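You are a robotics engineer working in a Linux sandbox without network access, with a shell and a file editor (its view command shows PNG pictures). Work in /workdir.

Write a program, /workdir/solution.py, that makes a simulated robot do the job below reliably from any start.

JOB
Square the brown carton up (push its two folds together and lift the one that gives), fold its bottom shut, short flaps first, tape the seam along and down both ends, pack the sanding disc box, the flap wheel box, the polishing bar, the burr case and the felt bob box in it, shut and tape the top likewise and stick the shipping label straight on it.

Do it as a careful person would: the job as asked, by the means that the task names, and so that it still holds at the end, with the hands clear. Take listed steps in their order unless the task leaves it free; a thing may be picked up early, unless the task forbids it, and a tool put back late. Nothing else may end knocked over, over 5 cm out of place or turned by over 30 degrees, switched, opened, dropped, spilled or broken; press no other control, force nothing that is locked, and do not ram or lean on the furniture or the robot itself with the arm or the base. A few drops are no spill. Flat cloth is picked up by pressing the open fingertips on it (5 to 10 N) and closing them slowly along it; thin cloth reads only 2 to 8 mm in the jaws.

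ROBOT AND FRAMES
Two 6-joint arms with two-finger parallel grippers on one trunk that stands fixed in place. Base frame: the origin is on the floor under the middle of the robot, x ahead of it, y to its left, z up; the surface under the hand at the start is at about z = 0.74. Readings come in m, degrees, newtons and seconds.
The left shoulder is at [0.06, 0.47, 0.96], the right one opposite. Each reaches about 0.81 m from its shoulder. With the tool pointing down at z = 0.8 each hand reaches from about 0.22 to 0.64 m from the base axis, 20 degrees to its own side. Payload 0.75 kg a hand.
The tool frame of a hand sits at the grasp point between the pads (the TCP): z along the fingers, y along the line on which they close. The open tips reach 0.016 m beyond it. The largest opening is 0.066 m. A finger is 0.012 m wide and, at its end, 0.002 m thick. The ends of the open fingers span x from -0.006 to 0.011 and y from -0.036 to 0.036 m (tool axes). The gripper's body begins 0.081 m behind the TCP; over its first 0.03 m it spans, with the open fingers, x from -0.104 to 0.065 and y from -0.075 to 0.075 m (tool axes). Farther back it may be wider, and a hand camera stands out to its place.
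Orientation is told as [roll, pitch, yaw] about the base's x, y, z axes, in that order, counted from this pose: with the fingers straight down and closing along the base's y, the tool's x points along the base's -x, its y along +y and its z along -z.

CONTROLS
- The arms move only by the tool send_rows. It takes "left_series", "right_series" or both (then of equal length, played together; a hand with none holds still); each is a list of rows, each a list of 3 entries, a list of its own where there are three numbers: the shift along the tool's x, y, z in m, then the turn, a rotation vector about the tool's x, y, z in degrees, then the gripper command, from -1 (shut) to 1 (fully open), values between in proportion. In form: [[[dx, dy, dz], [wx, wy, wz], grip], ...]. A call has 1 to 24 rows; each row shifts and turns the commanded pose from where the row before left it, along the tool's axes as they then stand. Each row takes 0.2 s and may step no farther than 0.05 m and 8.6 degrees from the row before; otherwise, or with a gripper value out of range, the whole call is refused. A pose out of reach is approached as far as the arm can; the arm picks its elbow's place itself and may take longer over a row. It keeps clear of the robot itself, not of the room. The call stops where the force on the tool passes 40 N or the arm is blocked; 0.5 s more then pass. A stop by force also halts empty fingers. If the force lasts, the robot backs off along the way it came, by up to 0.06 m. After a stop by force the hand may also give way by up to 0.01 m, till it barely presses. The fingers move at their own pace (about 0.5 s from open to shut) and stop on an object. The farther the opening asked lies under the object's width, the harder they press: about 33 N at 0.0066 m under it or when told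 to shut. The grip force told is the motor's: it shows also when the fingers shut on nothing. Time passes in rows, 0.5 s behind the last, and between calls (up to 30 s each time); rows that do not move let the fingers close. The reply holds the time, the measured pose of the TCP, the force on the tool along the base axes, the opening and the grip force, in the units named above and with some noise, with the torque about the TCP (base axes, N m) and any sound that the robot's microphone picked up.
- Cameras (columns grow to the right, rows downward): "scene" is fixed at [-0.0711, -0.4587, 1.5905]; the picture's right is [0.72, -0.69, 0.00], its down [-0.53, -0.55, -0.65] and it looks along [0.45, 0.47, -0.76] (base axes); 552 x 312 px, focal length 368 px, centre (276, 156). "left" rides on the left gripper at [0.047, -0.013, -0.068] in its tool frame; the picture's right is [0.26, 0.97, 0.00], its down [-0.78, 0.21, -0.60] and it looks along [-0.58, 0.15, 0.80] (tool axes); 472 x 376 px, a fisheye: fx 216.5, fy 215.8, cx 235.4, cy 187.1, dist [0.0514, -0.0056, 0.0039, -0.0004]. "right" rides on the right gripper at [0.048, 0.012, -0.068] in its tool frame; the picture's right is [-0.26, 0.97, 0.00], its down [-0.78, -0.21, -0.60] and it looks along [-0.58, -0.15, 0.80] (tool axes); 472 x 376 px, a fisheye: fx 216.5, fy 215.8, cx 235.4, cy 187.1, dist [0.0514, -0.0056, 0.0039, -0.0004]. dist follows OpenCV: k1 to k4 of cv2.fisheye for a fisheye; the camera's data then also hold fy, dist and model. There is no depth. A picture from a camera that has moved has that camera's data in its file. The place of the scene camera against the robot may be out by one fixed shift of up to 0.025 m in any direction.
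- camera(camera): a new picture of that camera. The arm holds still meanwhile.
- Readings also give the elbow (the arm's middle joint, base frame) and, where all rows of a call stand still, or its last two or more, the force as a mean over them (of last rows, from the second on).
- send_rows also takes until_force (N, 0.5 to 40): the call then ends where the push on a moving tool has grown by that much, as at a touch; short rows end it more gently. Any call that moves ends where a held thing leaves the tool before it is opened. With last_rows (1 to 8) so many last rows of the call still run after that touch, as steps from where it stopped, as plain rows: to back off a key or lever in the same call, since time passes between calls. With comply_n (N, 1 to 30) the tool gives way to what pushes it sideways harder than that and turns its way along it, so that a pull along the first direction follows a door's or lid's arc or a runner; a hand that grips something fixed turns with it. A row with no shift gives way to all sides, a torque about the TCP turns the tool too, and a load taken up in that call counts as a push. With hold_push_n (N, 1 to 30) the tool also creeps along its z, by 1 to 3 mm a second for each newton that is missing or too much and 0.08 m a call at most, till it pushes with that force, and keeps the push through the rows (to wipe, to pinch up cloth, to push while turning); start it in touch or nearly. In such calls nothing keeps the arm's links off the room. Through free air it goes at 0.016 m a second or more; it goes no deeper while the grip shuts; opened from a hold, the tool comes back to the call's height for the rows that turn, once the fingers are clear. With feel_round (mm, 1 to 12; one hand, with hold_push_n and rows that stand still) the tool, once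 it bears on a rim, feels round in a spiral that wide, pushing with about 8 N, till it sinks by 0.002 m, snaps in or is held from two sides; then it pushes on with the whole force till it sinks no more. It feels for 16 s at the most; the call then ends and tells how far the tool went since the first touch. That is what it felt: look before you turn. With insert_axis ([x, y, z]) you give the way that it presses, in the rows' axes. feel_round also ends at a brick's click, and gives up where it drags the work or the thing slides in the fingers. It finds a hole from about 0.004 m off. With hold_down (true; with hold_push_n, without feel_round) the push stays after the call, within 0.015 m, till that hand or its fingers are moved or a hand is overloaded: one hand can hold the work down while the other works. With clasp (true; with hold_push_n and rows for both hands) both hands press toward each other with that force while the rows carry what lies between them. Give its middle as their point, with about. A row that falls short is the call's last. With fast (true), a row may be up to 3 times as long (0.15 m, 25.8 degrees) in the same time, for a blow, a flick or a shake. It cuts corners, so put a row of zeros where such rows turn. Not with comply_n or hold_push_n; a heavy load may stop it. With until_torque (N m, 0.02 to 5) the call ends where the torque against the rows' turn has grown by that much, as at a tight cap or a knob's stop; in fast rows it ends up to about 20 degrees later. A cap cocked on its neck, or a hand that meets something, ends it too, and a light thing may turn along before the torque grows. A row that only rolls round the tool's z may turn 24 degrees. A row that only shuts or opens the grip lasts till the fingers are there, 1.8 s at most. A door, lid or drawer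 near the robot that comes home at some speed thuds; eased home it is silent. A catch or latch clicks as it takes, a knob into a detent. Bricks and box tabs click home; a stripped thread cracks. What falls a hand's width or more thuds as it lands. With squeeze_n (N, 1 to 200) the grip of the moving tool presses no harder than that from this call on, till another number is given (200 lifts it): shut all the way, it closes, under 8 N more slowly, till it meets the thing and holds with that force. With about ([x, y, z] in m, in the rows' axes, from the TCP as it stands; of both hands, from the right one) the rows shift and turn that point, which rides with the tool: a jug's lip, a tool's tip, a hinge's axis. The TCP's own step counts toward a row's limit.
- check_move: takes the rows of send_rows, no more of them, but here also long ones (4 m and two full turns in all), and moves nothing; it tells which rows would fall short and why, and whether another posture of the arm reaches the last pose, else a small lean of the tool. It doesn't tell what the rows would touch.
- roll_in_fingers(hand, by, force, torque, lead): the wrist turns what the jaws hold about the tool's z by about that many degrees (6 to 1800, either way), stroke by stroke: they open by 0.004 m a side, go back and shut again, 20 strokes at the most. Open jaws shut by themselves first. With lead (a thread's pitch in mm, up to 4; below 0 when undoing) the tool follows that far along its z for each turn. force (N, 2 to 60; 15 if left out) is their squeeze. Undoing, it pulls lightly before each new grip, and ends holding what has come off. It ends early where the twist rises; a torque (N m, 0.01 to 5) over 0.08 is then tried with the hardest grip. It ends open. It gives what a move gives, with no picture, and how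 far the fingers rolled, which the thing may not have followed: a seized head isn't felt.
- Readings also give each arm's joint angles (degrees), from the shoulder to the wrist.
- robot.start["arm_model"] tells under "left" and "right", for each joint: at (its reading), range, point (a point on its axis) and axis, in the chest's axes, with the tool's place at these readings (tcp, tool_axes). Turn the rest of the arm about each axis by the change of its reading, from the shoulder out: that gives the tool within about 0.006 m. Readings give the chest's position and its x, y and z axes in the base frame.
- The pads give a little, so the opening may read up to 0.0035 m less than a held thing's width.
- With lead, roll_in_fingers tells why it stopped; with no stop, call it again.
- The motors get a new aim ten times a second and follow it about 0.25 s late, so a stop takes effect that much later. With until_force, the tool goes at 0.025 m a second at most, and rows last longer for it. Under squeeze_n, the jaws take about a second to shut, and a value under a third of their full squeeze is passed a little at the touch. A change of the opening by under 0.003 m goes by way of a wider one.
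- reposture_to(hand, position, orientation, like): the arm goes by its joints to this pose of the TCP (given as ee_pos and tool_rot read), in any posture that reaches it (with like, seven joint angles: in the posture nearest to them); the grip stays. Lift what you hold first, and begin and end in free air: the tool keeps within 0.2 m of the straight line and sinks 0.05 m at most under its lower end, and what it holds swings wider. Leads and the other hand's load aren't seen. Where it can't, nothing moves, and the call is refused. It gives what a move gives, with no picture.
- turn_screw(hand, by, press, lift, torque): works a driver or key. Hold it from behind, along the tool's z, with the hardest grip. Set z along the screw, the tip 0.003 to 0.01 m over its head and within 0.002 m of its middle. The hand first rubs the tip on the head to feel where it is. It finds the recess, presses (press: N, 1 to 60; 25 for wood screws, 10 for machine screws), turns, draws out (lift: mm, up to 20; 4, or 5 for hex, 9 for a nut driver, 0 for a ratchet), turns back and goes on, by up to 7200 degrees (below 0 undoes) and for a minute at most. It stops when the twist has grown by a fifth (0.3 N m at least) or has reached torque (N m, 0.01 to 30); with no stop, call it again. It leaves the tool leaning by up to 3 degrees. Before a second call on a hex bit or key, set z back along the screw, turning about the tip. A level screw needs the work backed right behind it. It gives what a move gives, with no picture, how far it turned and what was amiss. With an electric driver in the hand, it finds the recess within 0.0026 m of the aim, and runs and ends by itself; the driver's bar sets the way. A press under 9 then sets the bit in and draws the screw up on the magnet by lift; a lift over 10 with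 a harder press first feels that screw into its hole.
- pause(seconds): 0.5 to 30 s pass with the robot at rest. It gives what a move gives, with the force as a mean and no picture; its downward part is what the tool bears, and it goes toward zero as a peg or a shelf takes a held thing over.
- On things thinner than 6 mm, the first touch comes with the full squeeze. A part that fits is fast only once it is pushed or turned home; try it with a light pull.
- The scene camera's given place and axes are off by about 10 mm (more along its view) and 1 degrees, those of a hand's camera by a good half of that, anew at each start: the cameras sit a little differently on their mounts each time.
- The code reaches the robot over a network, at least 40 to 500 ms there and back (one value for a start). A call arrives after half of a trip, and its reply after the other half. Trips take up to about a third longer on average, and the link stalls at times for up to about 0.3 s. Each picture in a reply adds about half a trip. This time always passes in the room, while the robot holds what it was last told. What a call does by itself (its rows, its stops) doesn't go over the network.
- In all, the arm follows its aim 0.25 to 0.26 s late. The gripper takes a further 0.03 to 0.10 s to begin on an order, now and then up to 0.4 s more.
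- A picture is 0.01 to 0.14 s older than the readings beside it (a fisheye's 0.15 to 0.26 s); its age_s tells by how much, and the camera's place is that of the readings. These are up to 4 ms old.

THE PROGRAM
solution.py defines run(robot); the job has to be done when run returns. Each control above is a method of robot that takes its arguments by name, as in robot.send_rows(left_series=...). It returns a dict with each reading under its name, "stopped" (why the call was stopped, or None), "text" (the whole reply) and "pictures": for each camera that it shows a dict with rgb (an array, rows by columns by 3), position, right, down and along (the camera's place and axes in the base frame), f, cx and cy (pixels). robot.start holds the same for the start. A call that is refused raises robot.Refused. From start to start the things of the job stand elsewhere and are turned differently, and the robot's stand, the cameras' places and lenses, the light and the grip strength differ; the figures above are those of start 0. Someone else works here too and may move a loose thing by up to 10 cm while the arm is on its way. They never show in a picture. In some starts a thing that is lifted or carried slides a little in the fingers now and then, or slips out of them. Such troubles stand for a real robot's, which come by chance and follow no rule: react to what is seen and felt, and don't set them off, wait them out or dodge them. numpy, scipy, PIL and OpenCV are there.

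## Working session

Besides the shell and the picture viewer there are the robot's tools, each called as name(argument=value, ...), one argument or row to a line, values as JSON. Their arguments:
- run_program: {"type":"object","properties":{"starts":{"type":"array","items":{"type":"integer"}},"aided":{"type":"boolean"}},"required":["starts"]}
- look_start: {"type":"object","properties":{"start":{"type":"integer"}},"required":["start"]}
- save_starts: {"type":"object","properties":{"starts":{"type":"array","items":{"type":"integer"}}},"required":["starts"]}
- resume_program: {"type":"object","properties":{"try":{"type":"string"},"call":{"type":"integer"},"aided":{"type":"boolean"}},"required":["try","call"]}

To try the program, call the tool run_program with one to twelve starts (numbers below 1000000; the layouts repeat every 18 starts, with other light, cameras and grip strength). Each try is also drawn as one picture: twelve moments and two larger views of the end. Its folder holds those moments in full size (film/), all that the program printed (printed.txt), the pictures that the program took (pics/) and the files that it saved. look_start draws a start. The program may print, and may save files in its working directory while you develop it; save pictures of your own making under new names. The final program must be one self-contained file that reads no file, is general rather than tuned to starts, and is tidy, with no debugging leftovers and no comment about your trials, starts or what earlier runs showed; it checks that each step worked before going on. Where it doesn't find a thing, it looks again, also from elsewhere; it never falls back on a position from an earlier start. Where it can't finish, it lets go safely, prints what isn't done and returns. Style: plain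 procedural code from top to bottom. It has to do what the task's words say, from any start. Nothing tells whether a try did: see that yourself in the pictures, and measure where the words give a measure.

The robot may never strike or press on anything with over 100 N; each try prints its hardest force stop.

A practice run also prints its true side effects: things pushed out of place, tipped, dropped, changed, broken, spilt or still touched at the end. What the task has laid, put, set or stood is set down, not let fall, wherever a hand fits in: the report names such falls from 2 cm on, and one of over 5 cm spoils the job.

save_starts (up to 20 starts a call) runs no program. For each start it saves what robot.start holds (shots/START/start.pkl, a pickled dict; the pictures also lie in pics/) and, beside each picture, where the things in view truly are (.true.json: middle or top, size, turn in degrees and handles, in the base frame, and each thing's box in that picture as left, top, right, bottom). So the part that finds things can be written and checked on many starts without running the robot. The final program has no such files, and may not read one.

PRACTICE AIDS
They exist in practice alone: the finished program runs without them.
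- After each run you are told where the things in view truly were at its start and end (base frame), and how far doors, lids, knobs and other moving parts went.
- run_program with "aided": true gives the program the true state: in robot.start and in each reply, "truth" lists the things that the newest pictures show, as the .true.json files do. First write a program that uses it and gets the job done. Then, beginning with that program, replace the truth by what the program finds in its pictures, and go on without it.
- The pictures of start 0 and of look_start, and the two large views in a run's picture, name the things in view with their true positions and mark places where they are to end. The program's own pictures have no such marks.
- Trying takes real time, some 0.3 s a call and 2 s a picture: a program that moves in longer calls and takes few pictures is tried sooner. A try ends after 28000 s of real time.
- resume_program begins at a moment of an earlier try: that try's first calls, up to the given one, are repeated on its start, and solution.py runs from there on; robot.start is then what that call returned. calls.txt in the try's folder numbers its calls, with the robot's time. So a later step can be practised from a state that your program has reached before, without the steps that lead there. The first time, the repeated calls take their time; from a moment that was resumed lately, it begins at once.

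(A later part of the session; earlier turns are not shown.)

```bash
cd /workdir && cat src/b_*.py
```

```text
# ---------------------------------------------------------------- seeing

DARK, BENCH, GREY, WHITE, CARD, ORANGE, YELLOW, RED, GREEN, BLUE, HIDDEN = range(11)
CORNERS = grid([-1, 1], [-1, 1], [-1, 1])
EDGES = np.array([(a, b) for a in CORNERS for b in CORNERS if (b >= a).all() and (b - a).sum() == 2])


def tints(rgb):
    """How much warmer and how much greener than grey the pixels are."""
    r, g, b = np.moveaxis(np.log(rgb + 6), -1, 0)
    return r - b, g - (r + b) / 2


def camera_pose(picture):
    u, _, vt = np.linalg.svd(np.column_stack([picture['right'], picture['down'], picture['along']]))
    T = shifted(picture['position'])
    T[:3, :3] = u @ vt
    return T


def bent(angle, lens):
    return angle * np.polyval(np.r_[lens['dist'][::-1], 1], angle ** 2)


def set_up_camera(hand):
    """The camera's mount, and a white balance that gives the blue bench a standard colour."""
    start = S.robot.start
    picture, model = start['pictures'][hand], start['arm_model'][hand]
    tool = shifted(np.add(model['tcp'], start['chest position']))
    tool[:3, :3] = np.transpose(model['tool_axes'])
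    mount = inverse(tool) @ camera_pose(picture)
    S.mount[hand] = shifted(mount[:3, 3]) @ turned(rotation_of(mount))
    S.lens[hand] = {key: picture[key] for key in ('f', 'fy', 'cx', 'cy', 'dist')}


def balance(rgb):
    warm, green = tints(rgb)
    bench = (warm < -0.12) & (warm > -0.55) & (np.abs(green) < 0.07) & (rgb[..., 2] > 60)
    if not bench.any():
        return np.ones(3)
    bench &= np.abs(warm - np.percentile(warm[bench], 30)) < 0.06
    return vec(100, 118, 140) / np.median(rgb[bench], axis=0)


def eye(hand, q, errors):
    """The true pose of a hand's camera at these joint readings."""
    tool = tool_pose(q + errors[:6], SHOULDER[hand] + errors[6:9])
    return tool @ shifted(errors[9:12]) @ S.mount[hand] @ turned(errors[12:15])


def take_view(hand):
    picture = S.robot.camera(camera=hand)['pictures'][hand]
    rgb = cv2.GaussianBlur(picture['rgb'].astype(np.float32), (0, 0), 0.8)
    if hand not in S.gain:
        S.gain[hand] = balance(rgb).astype(np.float32)
    rgb *= S.gain[hand]
    (warm, green), bright = tints(rgb), rgb.max(-1)
    kind = np.select([bright < 28, green < -0.22, (green > 0.33) & (warm > 0.8), green > 0.3, warm < -0.68, warm > 0.85,
                      warm > 0.28, bright < 75, warm < -0.19, rgb.min(-1) > 150],
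                     [DARK, RED, YELLOW, GREEN, BLUE, ORANGE, CARD, DARK, BENCH, WHITE], GREY).astype(np.uint8)
    for printed in (BLUE, WHITE):
        kind[cv2.morphologyEx((kind == printed).astype(np.uint8), cv2.MORPH_CLOSE, np.ones((9, 9))) > 0] = printed
    kind[S.fingers.get(hand, False)] = HIDDEN
    q = joints_for(hand, shifted(S.base[hand] - SHOULDER[hand]) @ camera_pose(picture) @ inverse(S.mount[hand]))
    return SimpleNamespace(hand=hand, rgb=rgb, kind=kind, q=q, pose=eye(hand, q, S.errors[hand]))


def project(view, points):
    lens = S.lens[view.hand]
    p = (points - view.pose[:3, 3]) @ view.pose[:3, :3]
    aside = norm(p[..., :2]) + 1e-12
    scale = bent(np.minimum(np.arctan2(aside, p[..., 2]), 1.8), lens) / aside
    return p[..., :2] * scale[..., None] * [lens['f'], lens['fy']] + [lens['cx'], lens['cy']]


def rays(view, pixels):
    lens = S.lens[view.hand]
    p = (pixels - vec(lens['cx'], lens['cy'])) / [lens['f'], lens['fy']]
    angles = np.linspace(0, 1.8, 300)
    angle = np.interp(norm(p), bent(angles, lens), angles)[..., None]
    return np.concatenate([unit(p) * np.sin(angle), np.cos(angle)], -1) @ view.pose[:3, :3].T


def on_level(view, pixels, z):
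    """Where the rays of these pixels come down to height z."""
    d = rays(view, pixels)
    return view.pose[:3, 3] + d * ((z - view.pose[2, 3]) / np.minimum(d[..., 2:], -1e-3))


def sample(image, pixels, order=0):
    return ndimage.map_coordinates(image, [pixels[..., 1], pixels[..., 0]], order=order, cval=HIDDEN)


def depths(blocks, origin, directions):
    """How far each ray runs before it meets one of the blocks."""
    out = np.full(len(directions), np.inf)
    for T, half in blocks:
        slope = 1 / (T[:3, :3].T @ directions.T + 1e-12)
        middle, span = ((T[:3, 3] - origin) @ T[:3, :3])[:, None] * slope, half[:, None] * np.abs(slope)
        enter, leave = (middle - span).max(0), (middle + span).min(0)
        out = np.where((enter < leave) & (enter > 0), np.minimum(out, enter), out)
    return out


def points_on(blocks, which, local):
    T = np.array([T for T, _ in blocks])[which]
    return np.einsum('nij,nj->ni', T[:, :3, :3], local) + T[:, :3, 3]


def silhouette(blocks, view, pitch):
    """Points on the outline of the blocks as the view sees it: their block, place on it, pixel and outward normal."""
    which, local, ahead = [], [], []
    for k, (_, half) in enumerate(blocks):
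        for a, b in EDGES * half:
            count = round(norm(b - a) / pitch)
            which += [k] * count
            local.append(a + (b - a) * (np.arange(count)[:, None] + 0.5) / max(count, 1))
            ahead.append(local[-1] + unit(b - a) * 0.001)
    which, local, origin = np.array(which), np.vstack(local), view.pose[:3, 3]
    points, ahead = points_on(blocks, which, local), points_on(blocks, which, np.vstack(ahead))
    aside = unit(np.cross(ahead - points, points - origin))
    free = [np.isinf(depths(blocks, origin, points + aside * d - origin)) for d in (1e-5, 0.005, -1e-5, -0.005)]
    side = 1.0 * (free[0] & free[1]) - (free[2] & free[3])
    keep = side != 0
    pixels = project(view, points[keep])
    normals = unit(project(view, ahead[keep]) - pixels)[:, ::-1] * [1, -1]
    outward = project(view, (points + aside * side[:, None] * 0.001)[keep]) - pixels
    return which[keep], local[keep], pixels, normals * np.sign((normals * outward).sum(1))[:, None]


def match_edges(thing, blocks, view, reach):
    """Pairs points of the outline with the nearest place where the thing's colours give way to the background."""
    which, local, pixels, normals = silhouette(blocks, view, thing.pitch)
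    offsets = np.arange(-reach - 3, reach + 3.01, 0.25)
    across = pixels[:, None] + normals[:, None] * offsets[:, None]
    kind = sample(view.kind, across)
    inside, outside = np.isin(kind, thing.colours), np.isin(kind, thing.ground)
    rgb = np.stack([sample(view.rgb[..., c], across, 1) for c in range(3)], -1)
    rgb -= thing.shading * rgb.mean(-1, keepdims=True)
    strength = norm(rgb[:, 15:-9] - rgb[:, 9:-15]) * inside[:, 2:-22] * outside[:, 24:]
    offsets = offsets[12:-12]
    peak = offsets[(strength / (1 + (offsets / (reach + 3)) ** 2)).argmax(1)]
    weights = strength ** 4 * (np.abs(offsets - peak[:, None]) <= 1.5)
    found = strength.max(1) > 5
    offset = (weights @ offsets)[found] / weights.sum(1)[found]
    return SimpleNamespace(view=view, which=which[found], local=local[found], normals=normals[found],
                           pixels=pixels[found] + normals[found] * offset[:, None])


def edge_errors(blocks, matches):
    return np.concatenate([((project(m.view, points_on(blocks, m.which, m.local)) - m.pixels) * m.normals).sum(1) for m in matches])


def improve(errors, x, guess, spread, tolerance):
    """A few steps of robust least squares from x, which is believed to lie within spread of guess."""
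    free = np.flatnonzero(spread)
    now = errors(x)
    J = np.column_stack([(errors(x + 0.001 * spread[i] * np.eye(len(x))[i]) - now) / 0.001 for i in free])
    step = np.zeros(len(free))
    for _ in range(6):
        weights = 0.3 / (1 + ((now + J @ step) / tolerance) ** 2) / max(1, tolerance) ** 2
        step = -np.linalg.solve(J.T * weights @ J + np.eye(len(free)), J.T @ (weights * now) + (x - guess)[free] / spread[free])
    x = x.copy()
    x[free] += step * spread[free]
    return x


def fit_edges(thing, shape, x, guess, spread, views, reaches=(10, 6, 3, 2)):
    """The figures x for which the outline of the blocks shape(x) lies best on the edges in the views."""
    for reach in reaches:
        matches = [match_edges(thing, shape(x), view, reach) for view in views]
        x = improve(lambda y: edge_errors(shape(y), matches), x, guess, spread, reach / 3)
    return x


def evidence(thing, view, centre, radius, count=1200):
    """Rays of a view that pass near centre, each with +1 where it shows the thing and -1 where the background."""
    towards = centre - view.pose[:3, 3]
    step = max(1, int(400 * min(1.0, radius / norm(towards)) / math.sqrt(count)))
    kind = view.kind[::step, ::step]
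    votes = 1.0 * np.isin(kind, thing.colours) - np.isin(kind, thing.ground)
    directions = rays(view, np.argwhere(votes)[:, ::-1] * step)
    near = (norm(np.cross(directions, towards)) < radius) & (directions @ towards > 0)
    return view.pose[:3, 3], directions[near], votes[votes != 0][near]


def support(blocks, proofs):
    return sum(votes[np.isfinite(depths(blocks, origin, directions))].sum() for origin, directions, votes in proofs)


def agreement(thing, blocks, views):
    """The share of the outline that the views bear out, of what they show of it, and that length in metres."""
    good = bad = 0
    for view in views:
        _, _, pixels, normals = silhouette(blocks, view, thing.pitch)
        inner, outer = sample(view.kind, pixels - 3 * normals), sample(view.kind, pixels + 3.5 * normals)
        good += (np.isin(inner, thing.colours) & np.isin(outer, thing.ground)).sum()
        bad += (np.isin(inner, thing.ground) | np.isin(outer, thing.colours)).sum()
    return good / max(1, good + bad), good * thing.pitch


# ---------------------------------------------------------------- the things

def block(centre, size, yaw=0):
    """A block from its centre and size in millimetres."""
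    return shifted(vec(*centre) / 1000) @ turned(UP, yaw), vec(*size) / 2000


def moved(T, blocks):
    return [(T @ pose, half) for pose, half in blocks]


def corners_of(blocks):
    return np.vstack([apply(T, CORNERS * half) for T, half in blocks])


def thing(name, colours, ground, shape=(), level=0.0, hull=(), turns=180, pitch=0.005, shading=0.85):
    """Shape is what shows in its colours, hull what the hands must keep clear of, level its origin's height."""
    return SimpleNamespace(name=name, colours=colours, ground=ground, shape=shape, level=TABLE + level, hull=hull or shape,
                           turns=turns, pitch=pitch, shading=shading)


def item(name, colours, size, slot, ground=(BENCH, CARD), shading=0.85):
    it = thing(name, colours, ground, [block(ZERO, size)], size[2] / 2000, shading=shading)
    it.size, it.slot = vec(*size) / 1000, vec(*slot) / 1000
    return it


ITEMS = [item('sanding disc box', [RED], (56, 56, 38), (75, 36)),
         item('flap wheel box', [YELLOW], (90, 46, 36), (-55, -40)),
         item('polishing bar', [GREEN], (100, 36, 26), (50, -42)),
         item('burr case', [BLUE], (80, 45, 22), (-1, 37)),
         item('felt bob box', [WHITE, GREY], (54, 44, 34), (-76, 38), shading=0.6)]
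LABEL = thing('label', [WHITE], [DARK, BENCH, GREY], [block(ZERO, (90, 60, 0.2))], 0.075,
              [block((38, 0, -38), (118, 120, 75))], shading=0)
GUN = thing('tape gun', [RED, ORANGE], [BENCH, GREY, WHITE],
            [block(ZERO, (104, 20.7, 48), a) for a in np.arange(0, 180, 22.5)] + [block((-124.5, -27, -2), (127, 19.4, 31))], 0.03,
            [block(ZERO, (106, 60, 60), a) for a in (30, 90, 150)]
            + [block((60, -35, 0), (116, 76, 60)), block((-120, -27, -7), (142, 20, 46))], turns=360)
CARTON = thing('carton', [CARD], [BENCH, GREY, WHITE], pitch=0.008)
HALF_LENGTH, HALF_WIDTH, BOARD = 0.11, 0.075, 0.0035
LONG_HINGE, SHORT_HINGE, LONG_FLAP, SHORT_FLAP = 0.0485, 0.044, 0.0753, 0.0772
LID = LONG_HINGE + BOARD

# The carton's figures: x, y, yaw, how far it is out of square, the angles of its upper and lower flaps,
# and its roll: 90 when it lies with the upper flaps toward the robot.
SHEAR, UPPER, SHORT, LONG, LOWER, ROLL = 3, slice(4, 8), slice(4, 6), slice(6, 8), slice(8, 12), 12


def wall_frames(shear):
    """For the walls at +x, -x, +y and -y: a frame on the middle of the inner face, with y pointing out of the carton."""
    end = shifted(HALF_LENGTH, 0, 0) @ turned(UP, -90 - shear)
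    side = shifted(HALF_WIDTH * sin(shear), HALF_WIDTH * cos(shear), 0)
    return [end, turned(UP, 180) @ end, side, turned(UP, 180) @ side]


def level_frame(box):
    """An upright frame at the carton's middle."""
    standing = LID if box[LOWER].mean() > 45 else LONG_HINGE + LONG_FLAP
    return placed(*box[:3], TABLE + (BOARD + HALF_WIDTH * cos(box[SHEAR]) if box[ROLL] else standing))


def carton_blocks(box):
    """Walls and flaps. The flaps' angles count inward from straight, in the order of the walls."""
    pose, blocks = level_frame(box) @ turned(EX, box[ROLL]), []
    for k, wall in enumerate(wall_frames(box[SHEAR])):
        half, hinge, length = (HALF_WIDTH, SHORT_HINGE, SHORT_FLAP) if k < 2 else (HALF_LENGTH, LONG_HINGE, LONG_FLAP)
        blocks.append((pose @ wall @ shifted(0, BOARD / 2, 0), vec(half, BOARD / 2, hinge)))
        for end, angle in ((1, box[UPPER][k]), (-1, box[LOWER][k])):
            flap = pose @ wall @ shifted(0, 0, end * hinge) @ turned(EX, end * angle) @ shifted(0, BOARD / 2, end * length / 2)
            blocks.append((flap, vec(half - 0.003, BOARD / 2, length / 2)))
    return blocks


def carton_hull(box):
    T = level_frame(box)
    points = apply(inverse(T), corners_of(carton_blocks(box)))
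    return T @ shifted((points.max(0) + points.min(0)) / 2), (points.max(0) - points.min(0)) / 2


def changed(box, part, values):
    box = box.copy()
    box[part] = values
    return box


FLAT = vec(0, 0, 0, 88, *np.zeros(8), 90)
FLAT_BLOCKS = carton_blocks(FLAT)


def flat_carton(x):
    return moved(placed(x[0], x[1], x[2], 0), FLAT_BLOCKS)


def flat_slab(x):
    return [(placed(x[0], x[1], x[2], TABLE + 0.007), vec(0.185, 0.123, 0.004))]
```

```bash
cd /workdir && cat src/c_*.py
```

```text
# ---------------------------------------------------------------- calibration

ERROR_SPREAD = np.r_[1.5, 0.5, 0.5, 3, 3, 3, [0.005] * 3, [0.007] * 3, [0.5] * 3]    # joints, stand, camera mount


def spot_flat_carton(views):
    proofs = [evidence(CARTON, view, vec(0.42, 0.03, TABLE), 0.4) for view in views]
    x, cost = best_figures(lambda y: -support(flat_slab(y), proofs), vec(0.4, 0.03, -90),
                           vec(0.22, -0.2, -150), vec(0.62, 0.25, -30), 30)
    if cost > -100:
        raise Trouble('the flat carton is not in sight')
    return x


def varied_postures(hand, target, count):
    """Postures, as unlike each other as can be, in which the hand's camera sees the target."""
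    Q = S.random.uniform(LOWEST + 8, HIGHEST - 5, (150000, 6))
    Q[:, 0] = (50 + Q[:, 0] * 0.3) * SIDE[hand]
    T = tool_pose(Q, S.base[hand])
    lens = T[:, :3, 3] + T[:, :3, :3] @ S.mount[hand][:3, 3]
    d = np.einsum('nij,ni->nj', T[:, :3, :3], target - lens)
    ahead, aside = atan(-d[:, 0], d[:, 2]), atan(d[:, 1], norm(d[:, ::2])) + 5 * SIDE[hand]
    Q = Q[(np.abs(norm(d) - 0.32) < 0.1) & (ahead > 0) & (ahead < 45) & (np.abs(aside) < np.where(ahead > 30, 10, 25))
          & (lens[:, 2] > TABLE + 0.55 * norm(d))]
    Q = Q[gaps(*body(hand, Q, OPEN, load_of()), blocks_but()).min(1) > 0.035]
    chosen = [S.q[hand]]
    for _ in range(count):
        chosen.append(Q[np.min([norm((Q - q) * [2, 2, 1, 1, 1, 0.6]) for q in chosen], axis=0).argmax()])
    for k in range(1, count):
        chosen[k:] = sorted(chosen[k:], key=lambda q: np.abs(q - chosen[k - 1]).max())
    return chosen[1:]


def outline_in(view, flat):
    """The flat carton's outline in a view whose own pose is only roughly known."""
    def shape(x):
        return moved(shifted(x[0], x[1], TABLE + x[3]) @ turned(vec(x[4], x[5], 0)) @ placed(0, 0, x[2], -TABLE), FLAT_BLOCKS)

    proofs = [evidence(CARTON, view, vec(flat[0], flat[1], TABLE), 0.3)]
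    x, _ = best_figures(lambda y: -support(flat_slab(y), proofs), flat, flat - [0.06, 0.06, 14], flat + [0.06, 0.06, 14], 12)
    x = np.r_[x, ZERO]
    blocks = shape(fit_edges(CARTON, shape, x, x, vec(0.03, 0.03, 6, 0.02, 4, 4), [view], (16, 10, 6, 3, 2, 2)))
    return match_edges(CARTON, blocks, view, 2) if agreement(CARTON, blocks, [view])[0] > 0.8 else None


def fit_arm_errors(views, flat):
    """Finds the arms' errors for which all views put the flat carton in one place."""
    matches = [match for match in (outline_in(view, flat) for view in views) if match]

    def errors(x):
        for view in views:
            view.pose = eye(view.hand, view.q, x[4:19] if view.hand == 'left' else x[19:])
        return edge_errors(flat_carton(x), matches) + x[3]

    x = guess = np.r_[flat, np.zeros(31)]
    for tolerance in (8, 2, 0.6, 0.6):
        x = improve(errors, x, guess, np.r_[0.05, 0.05, 10, 0.3, ERROR_SPREAD, ERROR_SPREAD], tolerance)
    if (np.abs(errors(x)) < 1.5).mean() < 0.88 or len(matches) < 0.7 * len(views):
        raise Trouble('the views of the flat carton do not agree')
    for hand, found in zip(HANDS, (x[4:19], x[19:])):
        S.q[hand] = S.q[hand] + (found - S.errors[hand])[:6]
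        S.errors[hand], S.base[hand] = found, SHOULDER[hand] + found[6:9]
    return x[:3]


def calibrate():
    """Looks at the flat carton in many postures, to learn how the joints misread and how the cameras sit."""
    views = []
    for y in (0.2, 0.45):
        travel({hand: shifted(0.34, 0.02 - y * SIDE[hand], 1.0) @ pointing(0, 90) for hand in HANDS})
        views += [take_view(hand) for hand in HANDS]
    flat = spot_flat_carton(views[:2])
    for hand in HANDS:
        for q in varied_postures(hand, vec(flat[0], flat[1], TABLE), 10):
            travel({**REST, hand: tool_pose(q, S.base[hand])})
            views.append(take_view(hand))
    believe(changed(FLAT, slice(3), fit_arm_errors(views, flat)))
    return views


# ---------------------------------------------------------------- finding things

def viewpoint(target, azimuth, elevation, distance):
    """The tool pose in which the hand's camera sees the target from there, just clear of the fingers."""
    return shifted(target) @ pointing(azimuth, elevation) @ shifted(0, 0, -distance) @ turned(EY, 14) @ shifted(-0.047, 0, 0.068)


def look(target, hands, elevation, distance, turn=0):
    """Views of the target from about the side of each hand's shoulder, turned round it by that much."""
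    goals = {hand: meant(hand) for hand in HANDS if hand not in hands}
    for hand in hands:
        tried = []
        for a, e, d in grid([-30, -15, 0, 15, 30], [-15, 0, 15], [0, 0.06]):
            goals[hand] = viewpoint(target, bearing(hand, target) + turn + a, elevation + e, distance + d)
            traces = trace([beat(**{name: act(T, OPEN) for name, T in goals.items()})])
            tried.append((strain(traces, blocks_but(), loads=S.load) + 0.02 * norm([a / 20, e / 15, d / 0.06]), goals[hand]))
        goals[hand] = min(tried, key=lambda t: t[0])[1]
    go_to_start([beat(**{hand: act(goals[hand], OPEN) for hand in hands})])
    return [take_view(hand) for hand in hands]


def patches(it, view):
    """Places on the bench where the view shows the thing's colours at about its size."""
    mask = cv2.morphologyEx(np.isin(view.kind, it.colours).astype(np.uint8), cv2.MORPH_CLOSE, np.ones((3, 3)))
    _, _, stats, pixels = cv2.connectedComponentsWithStats(cv2.morphologyEx(mask, cv2.MORPH_OPEN, np.ones((5, 5))))
    places = on_level(view, pixels[1:], it.level)
    areas = stats[1:, 4] * (norm(places - view.pose[:3, 3]) / S.lens[view.hand]['f']) ** 2
    return places[(areas > 0.0008) & (areas < 0.02) & (np.abs(places[:, 0] - 0.5) < 0.33) & (np.abs(places[:, 1] - 0.03) < 0.66)]


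def refine(it, x, views):
    """The thing's pose near x, y and yaw, and a score that is 0 where the views do not bear it out."""
    def shape(y):
        return moved(placed(*y, it.level), it.shape)

    x = fit_edges(it, shape, x, x, vec(0.006, 0.006, 5), views, (7, 4, 3, 2))
    share, length = agreement(it, shape(x), views)
    return placed(*x, it.level), length * share ** 6 if share > 0.75 and length > 0.08 else 0


def locate(it, views):
    """The pose in which the thing's shape fits the views, or None."""
    taken = blocks_but(it.name, 'carton', 'unseen')
    seen = [(place, view) for view in views for place in patches(it, view) if gaps(place[None], 0, taken).min() > 0.005]
    fits = [(None, 0)]
    while seen and len(fits) < 6:
        group = max(([(p, view) for p, view in seen if norm(p - place) < 0.04] for place, _ in seen), key=len)
        place = np.median([p for p, _ in group], axis=0)
        seen = [(p, view) for p, view in seen if norm(p - place) >= 0.04]
        near = sorted((view for _, view in group), key=lambda view: norm(view.pose[:3, 3] - place))[:5]
        proofs = [evidence(it, view, place, norm(corners_of(it.shape)).max() + 0.03) for view in near]
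        x, span = np.r_[place[:2], 0], vec(0.035, 0.035, it.turns / 2)
        x, _ = best_figures(lambda y: -support(moved(placed(*y, it.level), it.shape), proofs), x, x - span, x + span, 20)
        fits.append(refine(it, x, near))
    return max(fits, key=lambda fit: fit[1])[0]


def note_place(it, pose):
    S.pose[it.name], S.blocks[it.name] = pose, moved(pose, it.hull)


def search_for(it):
    """Looks all over the bench."""
    for x, y, _ in grid([0.36, 0.56], [0.2, -0.2, 0.45, -0.42], [0]):
        hand = 'left' if y > 0 else 'right'
        travel({OTHER[hand]: REST[OTHER[hand]]})
        pose = locate(it, look(vec(x, y, TABLE), [hand], 65, 0.32))
        if pose is not None:
            return note_place(it, pose)
    raise Trouble('the %s is not to be found' % it.name)


def find(it, hand):
    """Takes a close look at a thing where it was last seen, and searches for it if it is gone."""
    for turn in (0, 25, -25, 0, 25):
        place = S.pose[it.name][:3, 3]
        target = apply(S.pose[it.name], -0.04 * EX) if it is GUN else place
        pose = locate(it, look(target, [hand], 70, 0.3 if it is GUN else 0.22, turn))
        if pose is not None:
            note_place(it, pose)
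            if norm(pose[:3, 3] - place) < 0.03:
                return pose
        elif turn > 0:
            search_for(it)
    raise Trouble('the %s is not to be made out' % it.name)


def map_bench(views):
    """Finds the bench's near edge, and the foot of the leaflet that stands at the back."""
    xs, ys = np.arange(0.12, 0.95, 0.005), np.arange(-0.35, 0.45, 0.02)
    kinds = np.array([sample(view.kind, project(view, grid(xs, ys, [TABLE]))) for view in views]).reshape(-1, len(xs), len(ys))
    bench, pale = (kinds == BENCH).sum(0), np.isin(kinds, [GREY, WHITE]).sum(0)
    S.edge = xs[np.argmax((bench > pale + 1).mean(1) > 0.15)]
    covered = ndimage.binary_opening((pale > 8 * bench) & (xs > S.edge + 0.2)[:, None], np.ones((20, 10)))
    feet = vec(*[(xs[column.argmax()], y) for column, y in zip(covered.T, ys) if column.any()])
    if len(feet):
        slope = np.median(feet[6:, 0] - feet[:-6, 0]) / 0.12
        foot = placed(*np.median(feet, axis=0), -atan(slope, 1))
        S.blocks['leaflet'] = [(foot @ shifted(0.095, 0, 0), vec(0.11, 0.23 + abs(np.ptp(feet[:, 1]) / 2 - 0.2), 0.275))]


def mask_fingers(hand, views):
    """What is dark in most of a camera's views is its own open fingers."""
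    views = [view for view in views if view.hand == hand]
    S.fingers[hand] = ndimage.binary_dilation(np.mean([view.kind == DARK for view in views], axis=0) > 0.7, iterations=4)
    for view in views:
        view.kind[S.fingers[hand]] = HIDDEN


def survey():
    """Calibrates both arms and finds everything on the bench."""
    for hand in HANDS:
        set_up_camera(hand)
    views = insist(calibrate)
    for hand in HANDS:
        mask_fingers(hand, views)
    map_bench(views)
    for it in [GUN, LABEL] + ITEMS:
        pose = locate(it, views)
        if pose is None:
            search_for(it)
        else:
            note_place(it, pose)
    del S.blocks['unseen']


def believe(*boxes):
    """The carton stands in one of these ways, most likely in the first."""
    S.boxes, S.box, S.blocks['carton'] = boxes, boxes[0], [carton_hull(box) for box in boxes]


def work(script, outcome):
    """Carries out a script that should leave the carton like outcome."""
    try:
        carry_out(script)
    finally:
        believe(outcome, S.box)


def fit_carton(guess, views, proofs):
    """The carton's figures near the guess that suit the views best, and how well they do."""
    def lack(box):
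        return 0.05 * np.abs(box - guess)[SHEAR:].sum() - support(carton_blocks(box), proofs)

    x, taped = guess, guess[LOWER].mean() > 45
    span = vec(0.11, 0.11, 30, 45 if guess[ROLL] and not taped else 12, *np.zeros(9))
    for share in (1, 0.2):
        x, _ = best_figures(lack, x, x - share * span, np.minimum(x + share * span, changed(x + 99, SHEAR, 88.5)), 12)
        for k in () if guess[ROLL] else (6, 7, 4, 5):
            x = min((changed(x, k, angle) for angle in [guess[k], *range(-60, 91, 6)]), key=lack)
    flaps = 0.1 if x[SHEAR] > 80 else 1
    spread = vec(0.01, 0.01, 4, 4 * flaps, *[6 * flaps] * 4, *[0 if taped else 2 * flaps] * 4, 0)
    x = fit_edges(CARTON, carton_blocks, x, x, spread, views, (8, 5, 3, 2))
    return x, -lack(x)


def see_carton():
    """Finds out how the carton stands now."""
    for turn, elevation in ((0, 42), (25, 55), (-25, 55)):
        centre = level_frame(S.box)[:3, 3]
        views = look(centre, HANDS, elevation, 0.34, turn)
        proofs = [evidence(CARTON, view, centre, 0.3, 4000) for view in views]
        box, _ = max((fit_carton(guess, views, proofs) for guess in S.boxes), key=lambda fit: fit[1])
        share, length = agreement(CARTON, carton_blocks(box), views)
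        if share > 0.85 and length > 0.4:
            return believe(box)
        if share > 0.5:
            believe(box, *S.boxes)
    raise Trouble('the carton is not to be made out')


# ---------------------------------------------------------------- trying again

def back_off():
    """Takes the hands off whatever they touch."""
    for hand in HANDS:
        for rise in (0.07, 0.03):
            T = shifted(0, 0, rise) @ meant(hand) @ shifted(0, 0, -0.03)
            try:
                perform([beat(0.006, **{hand: act(between(meant(hand), T, [0.2])[0], S.opening[hand])}),
                         beat(0.015, **{hand: act(T, S.opening[hand])})])
                break
            except Trouble:
                continue


def insist(action, *arguments, tries=3):
    for left in reversed(range(tries)):
        try:
            return action(*arguments)
        except Trouble:
            back_off()
            if not left:
                raise


def work_until(done, action, *arguments, tries=3):
    """Works on the carton and looks at it, until it is as it should be."""
    for _ in range(tries):
        try:
            action(*arguments)
        except Trouble:
            back_off()
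        see_carton()
        if done():
            return
    raise Trouble('the carton does not take the shape that it should')
```

```bash
cd /workdir && cat src/d_*.py src/e_*.py
```

```text
# ---------------------------------------------------------------- squaring up

def carton_points(box):
    """Points along the edges of the walls and flaps, in the carton's upright frame."""
    spots = grid([-1, -0.5, 0, 0.5, 1], [1], [-1, 1])
    return apply(inverse(level_frame(box)), np.vstack([apply(T, spots * half) for T, half in carton_blocks(box)]))


def crowding(points, blocks, least=0.004):
    return tightness((gaps(points[None], 0, blocks)[0] - least) / 0.012)


def squaring(opened, left_roll, right_roll):
    """Raises the right fold against the left hand, then bends the tube well past square so that it stays open.

    The frame lies on the table under the left fold; opened is the angle that the short walls have at the start.
    """
    def left(x, z, tilt, push=ZERO):
        return touch(vec(x, 0, z), pointing(0, 90 - tilt, left_roll), 0, push)

    def right(angle, x, z, tilt=15, push=ZERO, finger=1):
        fold = 2 * vec(HALF_LENGTH + HALF_WIDTH * cos(angle), 0, HALF_WIDTH * sin(angle))
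        return touch(fold + [x, 0, z], pointing(180, 90 - tilt, right_roll), OPEN, push, y=-finger * sin(right_roll) * OPEN / 2)

    def tilt(angle):
        return np.interp(angle, [60, 65, 85, 98], [28, 38, 46, 50])

    def squeeze(angle, step, rows=1):
        force = np.interp(angle, [7, 12, 20, 35, 60], [14, 10, 6, 3, 2]) * EX
        return beat(step, rows, left=left(-0.01, 0.001, tilt(angle), force - 2 * UP), right=right(angle, -0.011, -0.001, push=-force))

    room = max(0, 0.11 * cos(opened) - 0.01)
    script = [beat(step, left=left(-0.01, z, tilt(opened)), right=right(opened, 0.01, z - 0.002))
              for z, step in ((0.09, 0), (0.014, 0.015), (0.001, 0.003))]
    script += [beat(0.004, right=right(opened, -0.01, -0.001)), squeeze(opened, 0.004, 4)]
    script += [squeeze(angle, 0.002 + angle / 5000) for angle in (4, 7, 12, 20, 35, 48, 60) if angle > opened]
    script += [beat(0.003, left=left(-0.01, 0.008, tilt(opened) + 6, 2 * EX))]
    script += [beat(0.012, left=left(room, 0.01, tilt(angle), 2 * EX), right=right(angle, room, z, push=-2 * EX))
               for angle, z in ((65, -0.001), (85, -0.004), (98, -0.008)) if angle > opened]
    script += [beat(0.003, right=right(98, room, -0.014, 10, -2 * EX)),
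               beat(left=left(room - 0.09, 0.04, 50)), beat(left=left(room - 0.2, 0.15, 40))]
    script += [beat(0.008, right=right(angle, room - 0.065, 0.005, 0, -force * UP, -1))
               for angle, force in ((110, 5), (120, 5), (130, 6), (136, 8))]
    return script, [beat(0.01, right=right(angle, room - 0.06, z, 0, finger=-1))
                    for angle, z in ((130, 0.008), (115, 0.01), (100, 0.015), (90, 0.04))]


def dragging(start, goal, style):
    """Two fingertips press on the flat carton and draw it along."""
    def finger(side, share, z, force):
        hand = HANDS[side > 0]
        along, across, elevation = style[3:] if side > 0 else style[:3]
        point = apply(placed(*(start + (goal - start) * share)), vec(side * along, across, z))
        return touch(point, pointing(bearing(hand, point), elevation), 0, -force * UP, x=0.0085)

    return [both(finger, 0, 0.08, 0), both(finger, 0, 0.025, 0, step=0.015), both(finger, 0, 0.007, 0, step=0.004),
            both(finger, 0, 0.006, 5, rows=2), both(finger, 0.5, 0.006, 5, step=0.006), both(finger, 1, 0.006, 5, step=0.006),
            both(finger, 1, 0.02, 0, step=0.005), both(finger, 1, 0.08, 0)]


def open_carton():
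    """Squares the carton up, or first draws it to where both folds can be got at."""
    box, blocks, opened = S.box, blocks_but('carton'), 90 - S.box[SHEAR]
    rolls = [(a, b) for a in (90, -90) for b in (90, -90)]
    traces = [trace(squaring(opened, *roll)[0]) for roll in rolls]
    swept = grid(np.linspace(-0.185, 0.185, 15), np.linspace(-0.124, 0.124, 11), [0.025])

    def fold_frame(x):
        return placed(*x[:3]) @ shifted(-HALF_LENGTH - HALF_WIDTH * cos(opened), x[3], 0)

    def cost(x):
        return (strain(traces[int(x[4])], blocks, fold_frame(x)) + crowding(apply(placed(*x[:3]), swept), blocks, 0)
                + tightness(vec(x[0] - S.edge - 0.06) / 0.02) + 5 * abs(x[3]) + norm((x[:3] - box[:3]) * [4, 4, 0.01]))

    x = np.r_[box[:3], 0, 0]
    here, here_cost = best_figures(cost, x, x - [0, 0, 0, 0.025, 0], x + [0, 0, 0, 0.025, 3.99], 4)
    if opened < 8 and here_cost > 2.5 + 2 * S.drags:
        there, there_cost = best_figures(cost, here, [0.3, -0.08, -115, -0.025, 0], [0.56, 0.16, -65, 0.025, 3.99], 35)
        if there_cost < here_cost - 0.5:
            style, _ = best_figures(lambda y: strain(trace(dragging(box[:3], there[:3], y)), blocks) + norm(y[1::3]) * 8,
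                                    [0.1, 0, 80] * 2, [0.07, -0.03, 65] * 2, [0.14, 0.03, 85] * 2, 6)
            S.drags += 1
            script = dragging(box[:3], there[:3], style)
            return work(script, changed(box, slice(3), there[:3]))
    script, leaving = (set_at(fold_frame(here), part) for part in squaring(opened, *rolls[int(here[4])]))
    middle = apply(placed(*box[:3]), 0.025 * cos(opened) * EX)
    work(script, changed(box, [0, 1, SHEAR], [middle[0], middle[1], 0]))
    wait(20 if opened < 60 else 10)
    perform(leaving)


# ---------------------------------------------------------------- turning and shifting the carton

def tipped(box):
    """The carton after a quarter turn that takes its top away from the robot."""
    upper, lower = (np.full(4, 90.0 * (box[end].mean() > 45)) for end in (UPPER, LOWER))
    return np.r_[box[:3], 0, upper, lower, 0] if box[ROLL] else np.r_[box[:3], 0, lower, upper, 90]


def carton_way(box, goal):
    """The poses through which the carton's upright frame is taken to the goal; it is lifted if it is to be tipped."""
    tip = 90 * (box[ROLL] != goal[ROLL])
    before, after = (level_frame(b)[2, 3] - TABLE for b in (box, goal))
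    return [placed(*(box + (goal - box) * t)[:3], TABLE + before * cos(tip * t) + after * sin(tip * t)) @ turned(EX, -tip * t)
            for t in np.linspace(0, 1, 7)]


def clasping(way, lift, force, style):
    """Both hands press on the end walls and take the carton along its way."""
    up = way[-1][2, :3]

    def hand(side, T, rise, gap, push):
        cone, lean = style[2:4] if side > 0 else style[:2]
        axes = turned(EX, atan(-up[1], up[2]) / 2 - lean) @ pointing(90 + 90 * side, cone)
        pose = touch(side * (HALF_LENGTH + BOARD + gap) * EX + style[4] * up, axes, x=-0.0035).pose
        return act(shifted(0, 0, rise) @ T @ pose, 0.05, -side * push * T[:3, 0])

    return [both(hand, way[0], 0.07, 0.028, 0), both(hand, way[0], 0, 0.014, 0, step=0.018), both(hand, way[0], 0, 0, 0, step=0.004),
            both(hand, way[0], 0, -0.002, force, rows=3), *(both(hand, T, lift, -0.002, force, step=0.01, rows=2) for T in way),
            both(hand, way[-1], -0.001, -0.002, force, step=0.003), both(hand, way[-1], 0, 0.008, 0, step=0.003),
            both(hand, way[-1], 0.07, 0.028, 0, step=0.018)]


def move_carton(goal, jobs):
    """Brings the carton, shaped like goal, to the place that suits the traced scripts of the next jobs best."""
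    box, blocks, points = S.box, blocks_but('carton'), carton_points(S.box)
    tipping = box[ROLL] != goal[ROLL]
    lift, force = (0.012, 5) if tipping else (0.002, 7) if S.packed else (0.008, 5)
    walls = carton_blocks(box)

    def cost(x):
        way = carton_way(box, changed(goal, slice(3), x[:3]))
        script = clasping(way, lift, force, x[3:])
        hands = np.vstack([apply(a.pose, HAND_BODY) for a in script[2].acts.values()])
        station = placed(*x[:3], way[-1][2, 3])
        return (strain(trace(script), blocks) + crowding(hands, walls, 0)
                + crowding(np.vstack([apply(T, points) for T in way[2:]]), blocks) + tightness(vec(x[0] - S.edge - 0.055) / 0.03)
                + sum(strain(traces, blocks, station, loads) for traces, loads in jobs))

    x, _ = best_figures(cost, [*box[:3], 42, 0, 42, 0, 0.008], [0.3, -0.1, -110, 30, -40, 30, -40, 0],
                        [0.52, 0.14, -60 if tipping else -15, 65, 30, 65, 30, 0.016], 45)
    goal = changed(goal, [0, 1, 2, SHEAR], [*x[:3], 0])
    work(clasping(carton_way(box, goal), lift, force, x[3:]), goal)


def tip_carton(*jobs):
    goal = tipped(S.box)
    work_until(lambda: S.box[ROLL] == goal[ROLL], move_carton, goal, jobs)


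def shift_carton(*jobs):
    def worst():
        return max(strain(traces, blocks_but('carton'), level_frame(S.box), loads) for traces, loads in jobs)

    if worst() > 3:
        work_until(lambda: worst() < 3 * UNFIT, lambda: move_carton(S.box, jobs))


# ---------------------------------------------------------------- flaps

def on_flap(wall, angle, radius, off=0.003):
    """A spot on an upper flap, off outside its inner face, and the direction that folds the flap in."""
    T = wall_frames(0)[wall] @ shifted(0, 0, SHORT_HINGE if wall < 2 else LONG_HINGE) @ turned(EX, angle)
    return apply(T, vec(0, off, radius)), -T[:3, 1]


def short_folding():
    """Both short flaps are bent far in, as they spring back."""
    def hand(side, angle, elevation, radius, force):
        spot, inward = on_flap(int(side < 0), angle, radius)
        return touch(spot, pointing(90 + 90 * side, elevation), 0.045, force * inward, x=-0.0035 if angle < elevation else 0.0085)

    stages = [(0, 30, 0.046, 0), (20, 33, 0.046, 3), (45, 35, 0.04, 4), (70, 35, 0.038, 4), (90, 38, 0.034, 5),
              (105, 46, 0.03, 6), (118, 52, 0.028, 7), (131, 53, 0.028, 8)]
    return ([both(hand, -40, 30, 0.07, 0), both(hand, -20, 30, 0.046, 0, step=0.01), *(both(hand, *s, step=0.004) for s in stages)],
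            [both(hand, 90, 50, 0.032, 0, step=0.005), both(hand, 45, 45, 0.05, 0, step=0.01), both(hand, -30, 40, 0.1, 0)])


def spreading():
    """Both long flaps are bent outward, to let the hands in."""
    def hand(side, angle, radius, force):
        spot, inward = on_flap(2 + (side > 0), angle, radius, -0.003)
        return touch(spot, turned(EX, side * (angle + 20) * 0.3) @ pointing(90 + 90 * side, 60), 0, -force * inward, x=0.0085)

    return ([both(hand, 8, 0.11, 0), both(hand, 15, 0.058, 0, step=0.012),
             *(both(hand, angle, 0.058, 4, step=0.005) for angle in (-10, -30, -55, -78))],
            [both(hand, angle, radius, 0, step=0.012) for angle, radius in ((-50, 0.058), (-20, 0.06), (-5, 0.12))])


def long_folding():
    """The open left hand keeps the short flaps down while the right folds the near long flap, then it folds the far one.

    The right hand straddles the carton's edge, so that the carton cannot slide away from the left.
    """
    def wedge(x, z):
        return touch(vec(x, 0.027, z), pointing(90, 90), OPEN)

    def near(angle, force=0, off=ZERO):
        spot, inward = on_flap(3, angle, 0.046)
        return touch(spot + off, pointing(90, 48, -90), OPEN, force * inward, y=-0.034)

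    def far(angle, force=0, off=ZERO):
        spot, inward = on_flap(2, angle, 0.056)
        return touch(spot + off, turned(EX, angle / 6 - 25) @ pointing(0, 40), 0, force * inward, x=0.0085)

    return ([beat(left=wedge(-0.14, 0.1), right=near(0, 0, vec(0, -0.065, -0.005))), beat(0.02, left=wedge(0, 0.075)),
             beat(0.005, left=wedge(0, 0.035)), *(beat(0.005, right=near(angle, 5)) for angle in (0, 20, 45, 70, 90)),
             beat(rows=2, right=near(90, 12)), beat(0.012, left=wedge(0, 0.08)), beat(left=wedge(-0.1, 0.15)),
             beat(left=far(0, 0, vec(-0.05, 0.07, 0.05))), beat(0.02, left=far(0, 0, vec(0, 0.07, -0.01))),
             *(beat(0.005, left=far(angle, 5)) for angle in (0, 20, 45, 70, 90)), beat(rows=2, left=far(90, 8))],
            [beat(0.008, left=far(60), right=near(60)), beat(0.02, left=far(30, 0, vec(0, 0.03, 0.04)), right=near(30, 0, vec(0, -0.04, 0.04)))])


def bend(scripts, seconds, flaps, angle):
    """Plays a folding script on the carton and holds its end, so that the creases set."""
    folding, leaving = (set_at(level_frame(S.box), script) for script in scripts)
    work(folding, changed(S.box, flaps, angle))
    wait(seconds)
    perform(leaving)


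def job(script, **loads):
    return trace(script), loads


def fold_short_flaps():
    shift_carton(job(short_folding()[0]))
    work_until(lambda: S.box[SHORT].min() > 55, bend, short_folding(), 12, SHORT, 81)


def spread_long_flaps():
    work_until(lambda: S.box[LONG].max() < -22, bend, spreading(), 0.5, LONG, -37)


# ---------------------------------------------------------------- taping

ROLLER = vec(0.105, -0.061, 0)                  # in the gun's frame, whose origin is the middle of the roll
GUN_GRASP = shifted(-0.087, -0.0275, -0.006) @ pointing(0, 90, 180)


def gun_hold(along=0.0, droop=47.5):
    """The tool's pose in the gun's frame, once the gun has sagged in the fingers as far as it goes."""
    return shifted(-0.0915 + along, -0.029, -0.011) @ pointing(0, 90 - droop, 180)


def gun_load(hold):
    rim = [vec(0.053 * cos(a), 0.053 * sin(a), z) for a in range(0, 360, 45) for z in (-0.029, 0.026)]
    points = np.vstack([rim, ROLLER + grid([0.01], [-0.012, 0.012], [-0.03, 0.026]), grid([-0.19], [-0.027], [-0.017, 0.014])])
    return load_of(apply(inverse(hold), points), 4.5, apply(inverse(hold), vec(-0.015, -0.01, 0)), apply(inverse(hold), ROLLER))


def taping(hold):
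    """The roller runs up the +x end, along the seam and down the other end, while the left hand keeps the flaps down."""
    def gun(x, z, lead, along=0.0, down=0.0, tilt=0):
        pose = shifted(x, -0.002, z) @ turned(EX, 90) @ turned(UP, lead - 90) @ turned(EY, tilt) @ shifted(-ROLLER)
        return act(pose @ hold, 0, vec(along, 0, -down))

    def astride(x, z, force=0):
        return touch(vec(x, 0, LID + z), pointing(0, 50), OPEN, -force * UP, x=0.0085)

    def aside(x, y, z, force=0):
        return touch(vec(x, y, LID + z), pointing(-90, 35), 0.04, -force * UP, x=0.0085)

    end, top = HALF_LENGTH + BOARD + 0.012, LID + 0.01
    return [beat(left=astride(-0.07, 0.09), right=gun(end + 0.04, 0.08, 0)),
            beat(0.015, left=astride(-0.07, 0.06), right=gun(end + 0.025, 0.012, -6)),
            beat(0.006, left=astride(-0.07, 0, 8)), beat(0.005, left=astride(-0.07, 0, 12), right=gun(end, 0.01, -6, -2)),
            beat(rows=4, right=gun(end, 0.012, -6, -7.5)), beat(0.005, right=gun(end, 0.046, -6, -7.5)),
            beat(0.005, right=gun(0.092, top, -6)), beat(rows=4, right=gun(0.09, top, -6, down=7)),
            beat(0.005, right=gun(0.04, top, 4, down=7)),
            beat(0.005, left=astride(-0.07, 0.02)), beat(left=astride(-0.11, 0.03)), beat(left=aside(-0.08, 0.07, 0.04)),
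            beat(0.02, left=aside(-0.03, 0.058, 0.02)), beat(0.005, left=aside(-0.03, 0.058, -0.002, 12)),
            beat(0.005, right=gun(-0.105, top, 45, down=7)), beat(0.005, right=gun(-end - 0.0025, 0.036, 55)),
            beat(rows=6, right=gun(-end, 0.034, 58, 11, tilt=2)), beat(0.005, right=gun(-end, -0.01, 58, 11, tilt=2)),
            beat(rows=5, right=gun(-end, -0.012, 55)), beat(0.01, right=gun(-end - 0.04, 0.01, 40)),
            beat(0.02, right=gun(-end - 0.05, 0.11, 10)), beat(0.006, left=aside(-0.03, 0.058, 0.015)),
            beat(left=aside(-0.03, 0.11, 0.06))]


def hover_over(it, hand, plan):
    """Brings the hand over a thing and looks again, as it may have been moved. Returns plan() for where it lies now."""
    for _ in range(3):
        go_to_start(plan()[0])
        before = S.pose[it.name]
        pose, score = refine(it, np.r_[before[:2, 3], yaw_of(before)], [take_view(hand)])
        if score:
            note_place(it, pose)
            return plan()
        find(it, hand)
    raise Trouble('the %s does not stay where it was seen' % it.name)


def over_gun(x, z, opening=0.0):
    return act(S.pose[GUN.name] @ shifted(x, 0, z) @ GUN_GRASP, opening)


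def put_gun_back():
    """Sets the roller down first and lets the gun turn in a light grip until it lies."""
    S.blocks.pop(GUN.name, None)
    carry_out([beat(right=over_gun(0.06, 0.2)), beat(0.012, right=over_gun(0.06, 0.15))])
    set_jaws('right', 0, squeeze_n=12)
    perform([beat(0.008, right=over_gun(0.192 * (1 - cos(a)), 0.192 * sin(a))) for a in range(45, -1, -9)])
    S.load['right'] = load_of()
    set_jaws('right', 0.045, squeeze_n=200)
    note_place(GUN, S.pose[GUN.name])
    perform([beat(0.02, right=over_gun(0, 0.1, 0.045))])


def take_gun():
    """Picks the gun up and returns how it sits in the hand."""
    find(GUN, 'right')
    hover_over(GUN, 'right', lambda: [[beat(right=over_gun(0.04, 0.12, OPEN))]])
    carry_out([beat(right=over_gun(0, 0.08, 0.05)), beat(0.012, right=over_gun(0, 0.045, 0.05)), beat(0.01, right=over_gun(0, 0, 0.05))])
    if not 0.012 < set_jaws('right', 0, squeeze_n=16) < 0.026:
        set_jaws('right', 0.05, squeeze_n=200)
        raise Trouble('the fingers have missed the handle of the tape gun')
    perform([beat(0.01, right=over_gun(0.025, 0.1))])
    S.load['right'] = gun_load(gun_hold())
    del S.blocks[GUN.name]
    perform([beat(0.01, right=over_gun(0.06, 0.19))])
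    set_jaws('right', 0, squeeze_n=200)

    def shape(x):
        return moved(measured('right') @ inverse(gun_hold(*x)), GUN.shape)

    x = guess = vec(0, 47.5)
    views = look(shape(x)[0][0][:3, 3], ['left'], 25, 0.3)
    proofs = [evidence(GUN, views[0], shape(x)[0][0][:3, 3], 0.15)]
    x, _ = best_figures(lambda y: -support(shape(y), proofs), x, [-0.02, 0], [0.02, 90], 8)
    x = fit_edges(GUN, shape, x, guess, vec(0.002, 3), views, (5, 3, 2))
    if abs(x[1] - guess[1]) > 10 or agreement(GUN, shape(x), views)[0] < 0.7:
        put_gun_back()
        raise Trouble('the tape gun does not sit in the hand as it should')
    return gun_hold(*x)


def lay_tape():
    hold = insist(take_gun)
    try:
        work(set_at(level_frame(S.box), taping(hold)), changed(S.box, UPPER, 90))
    except Trouble:
        back_off()
    travel({'left': REST['left']})
    insist(put_gun_back)


def is_taped():
    """Both long flaps lie flat, and each end is more orange in the middle than beside it."""
    if S.box[LONG].min() < 80:
        return False
    T = level_frame(S.box)
    for hand in HANDS:
        end = vec(SIDE[hand] * (HALF_LENGTH + BOARD), 0, 0.02)
        view, = look(apply(T, end), [hand], 45, 0.22, 60 * (hand == 'right'))
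    return True


def fold_long_flaps():
    jobs = [job(long_folding()[0]), job(taping(gun_hold()), right=gun_load(gun_hold()))]

    def fold():
        shift_carton(*jobs)
        bend(long_folding(), 12, LONG, 55)

    work_until(lambda: S.box[LONG].min() > 42, fold)
    shift_carton(jobs[1])


def tape_seam():
    work_until(is_taped, lay_tape)
```

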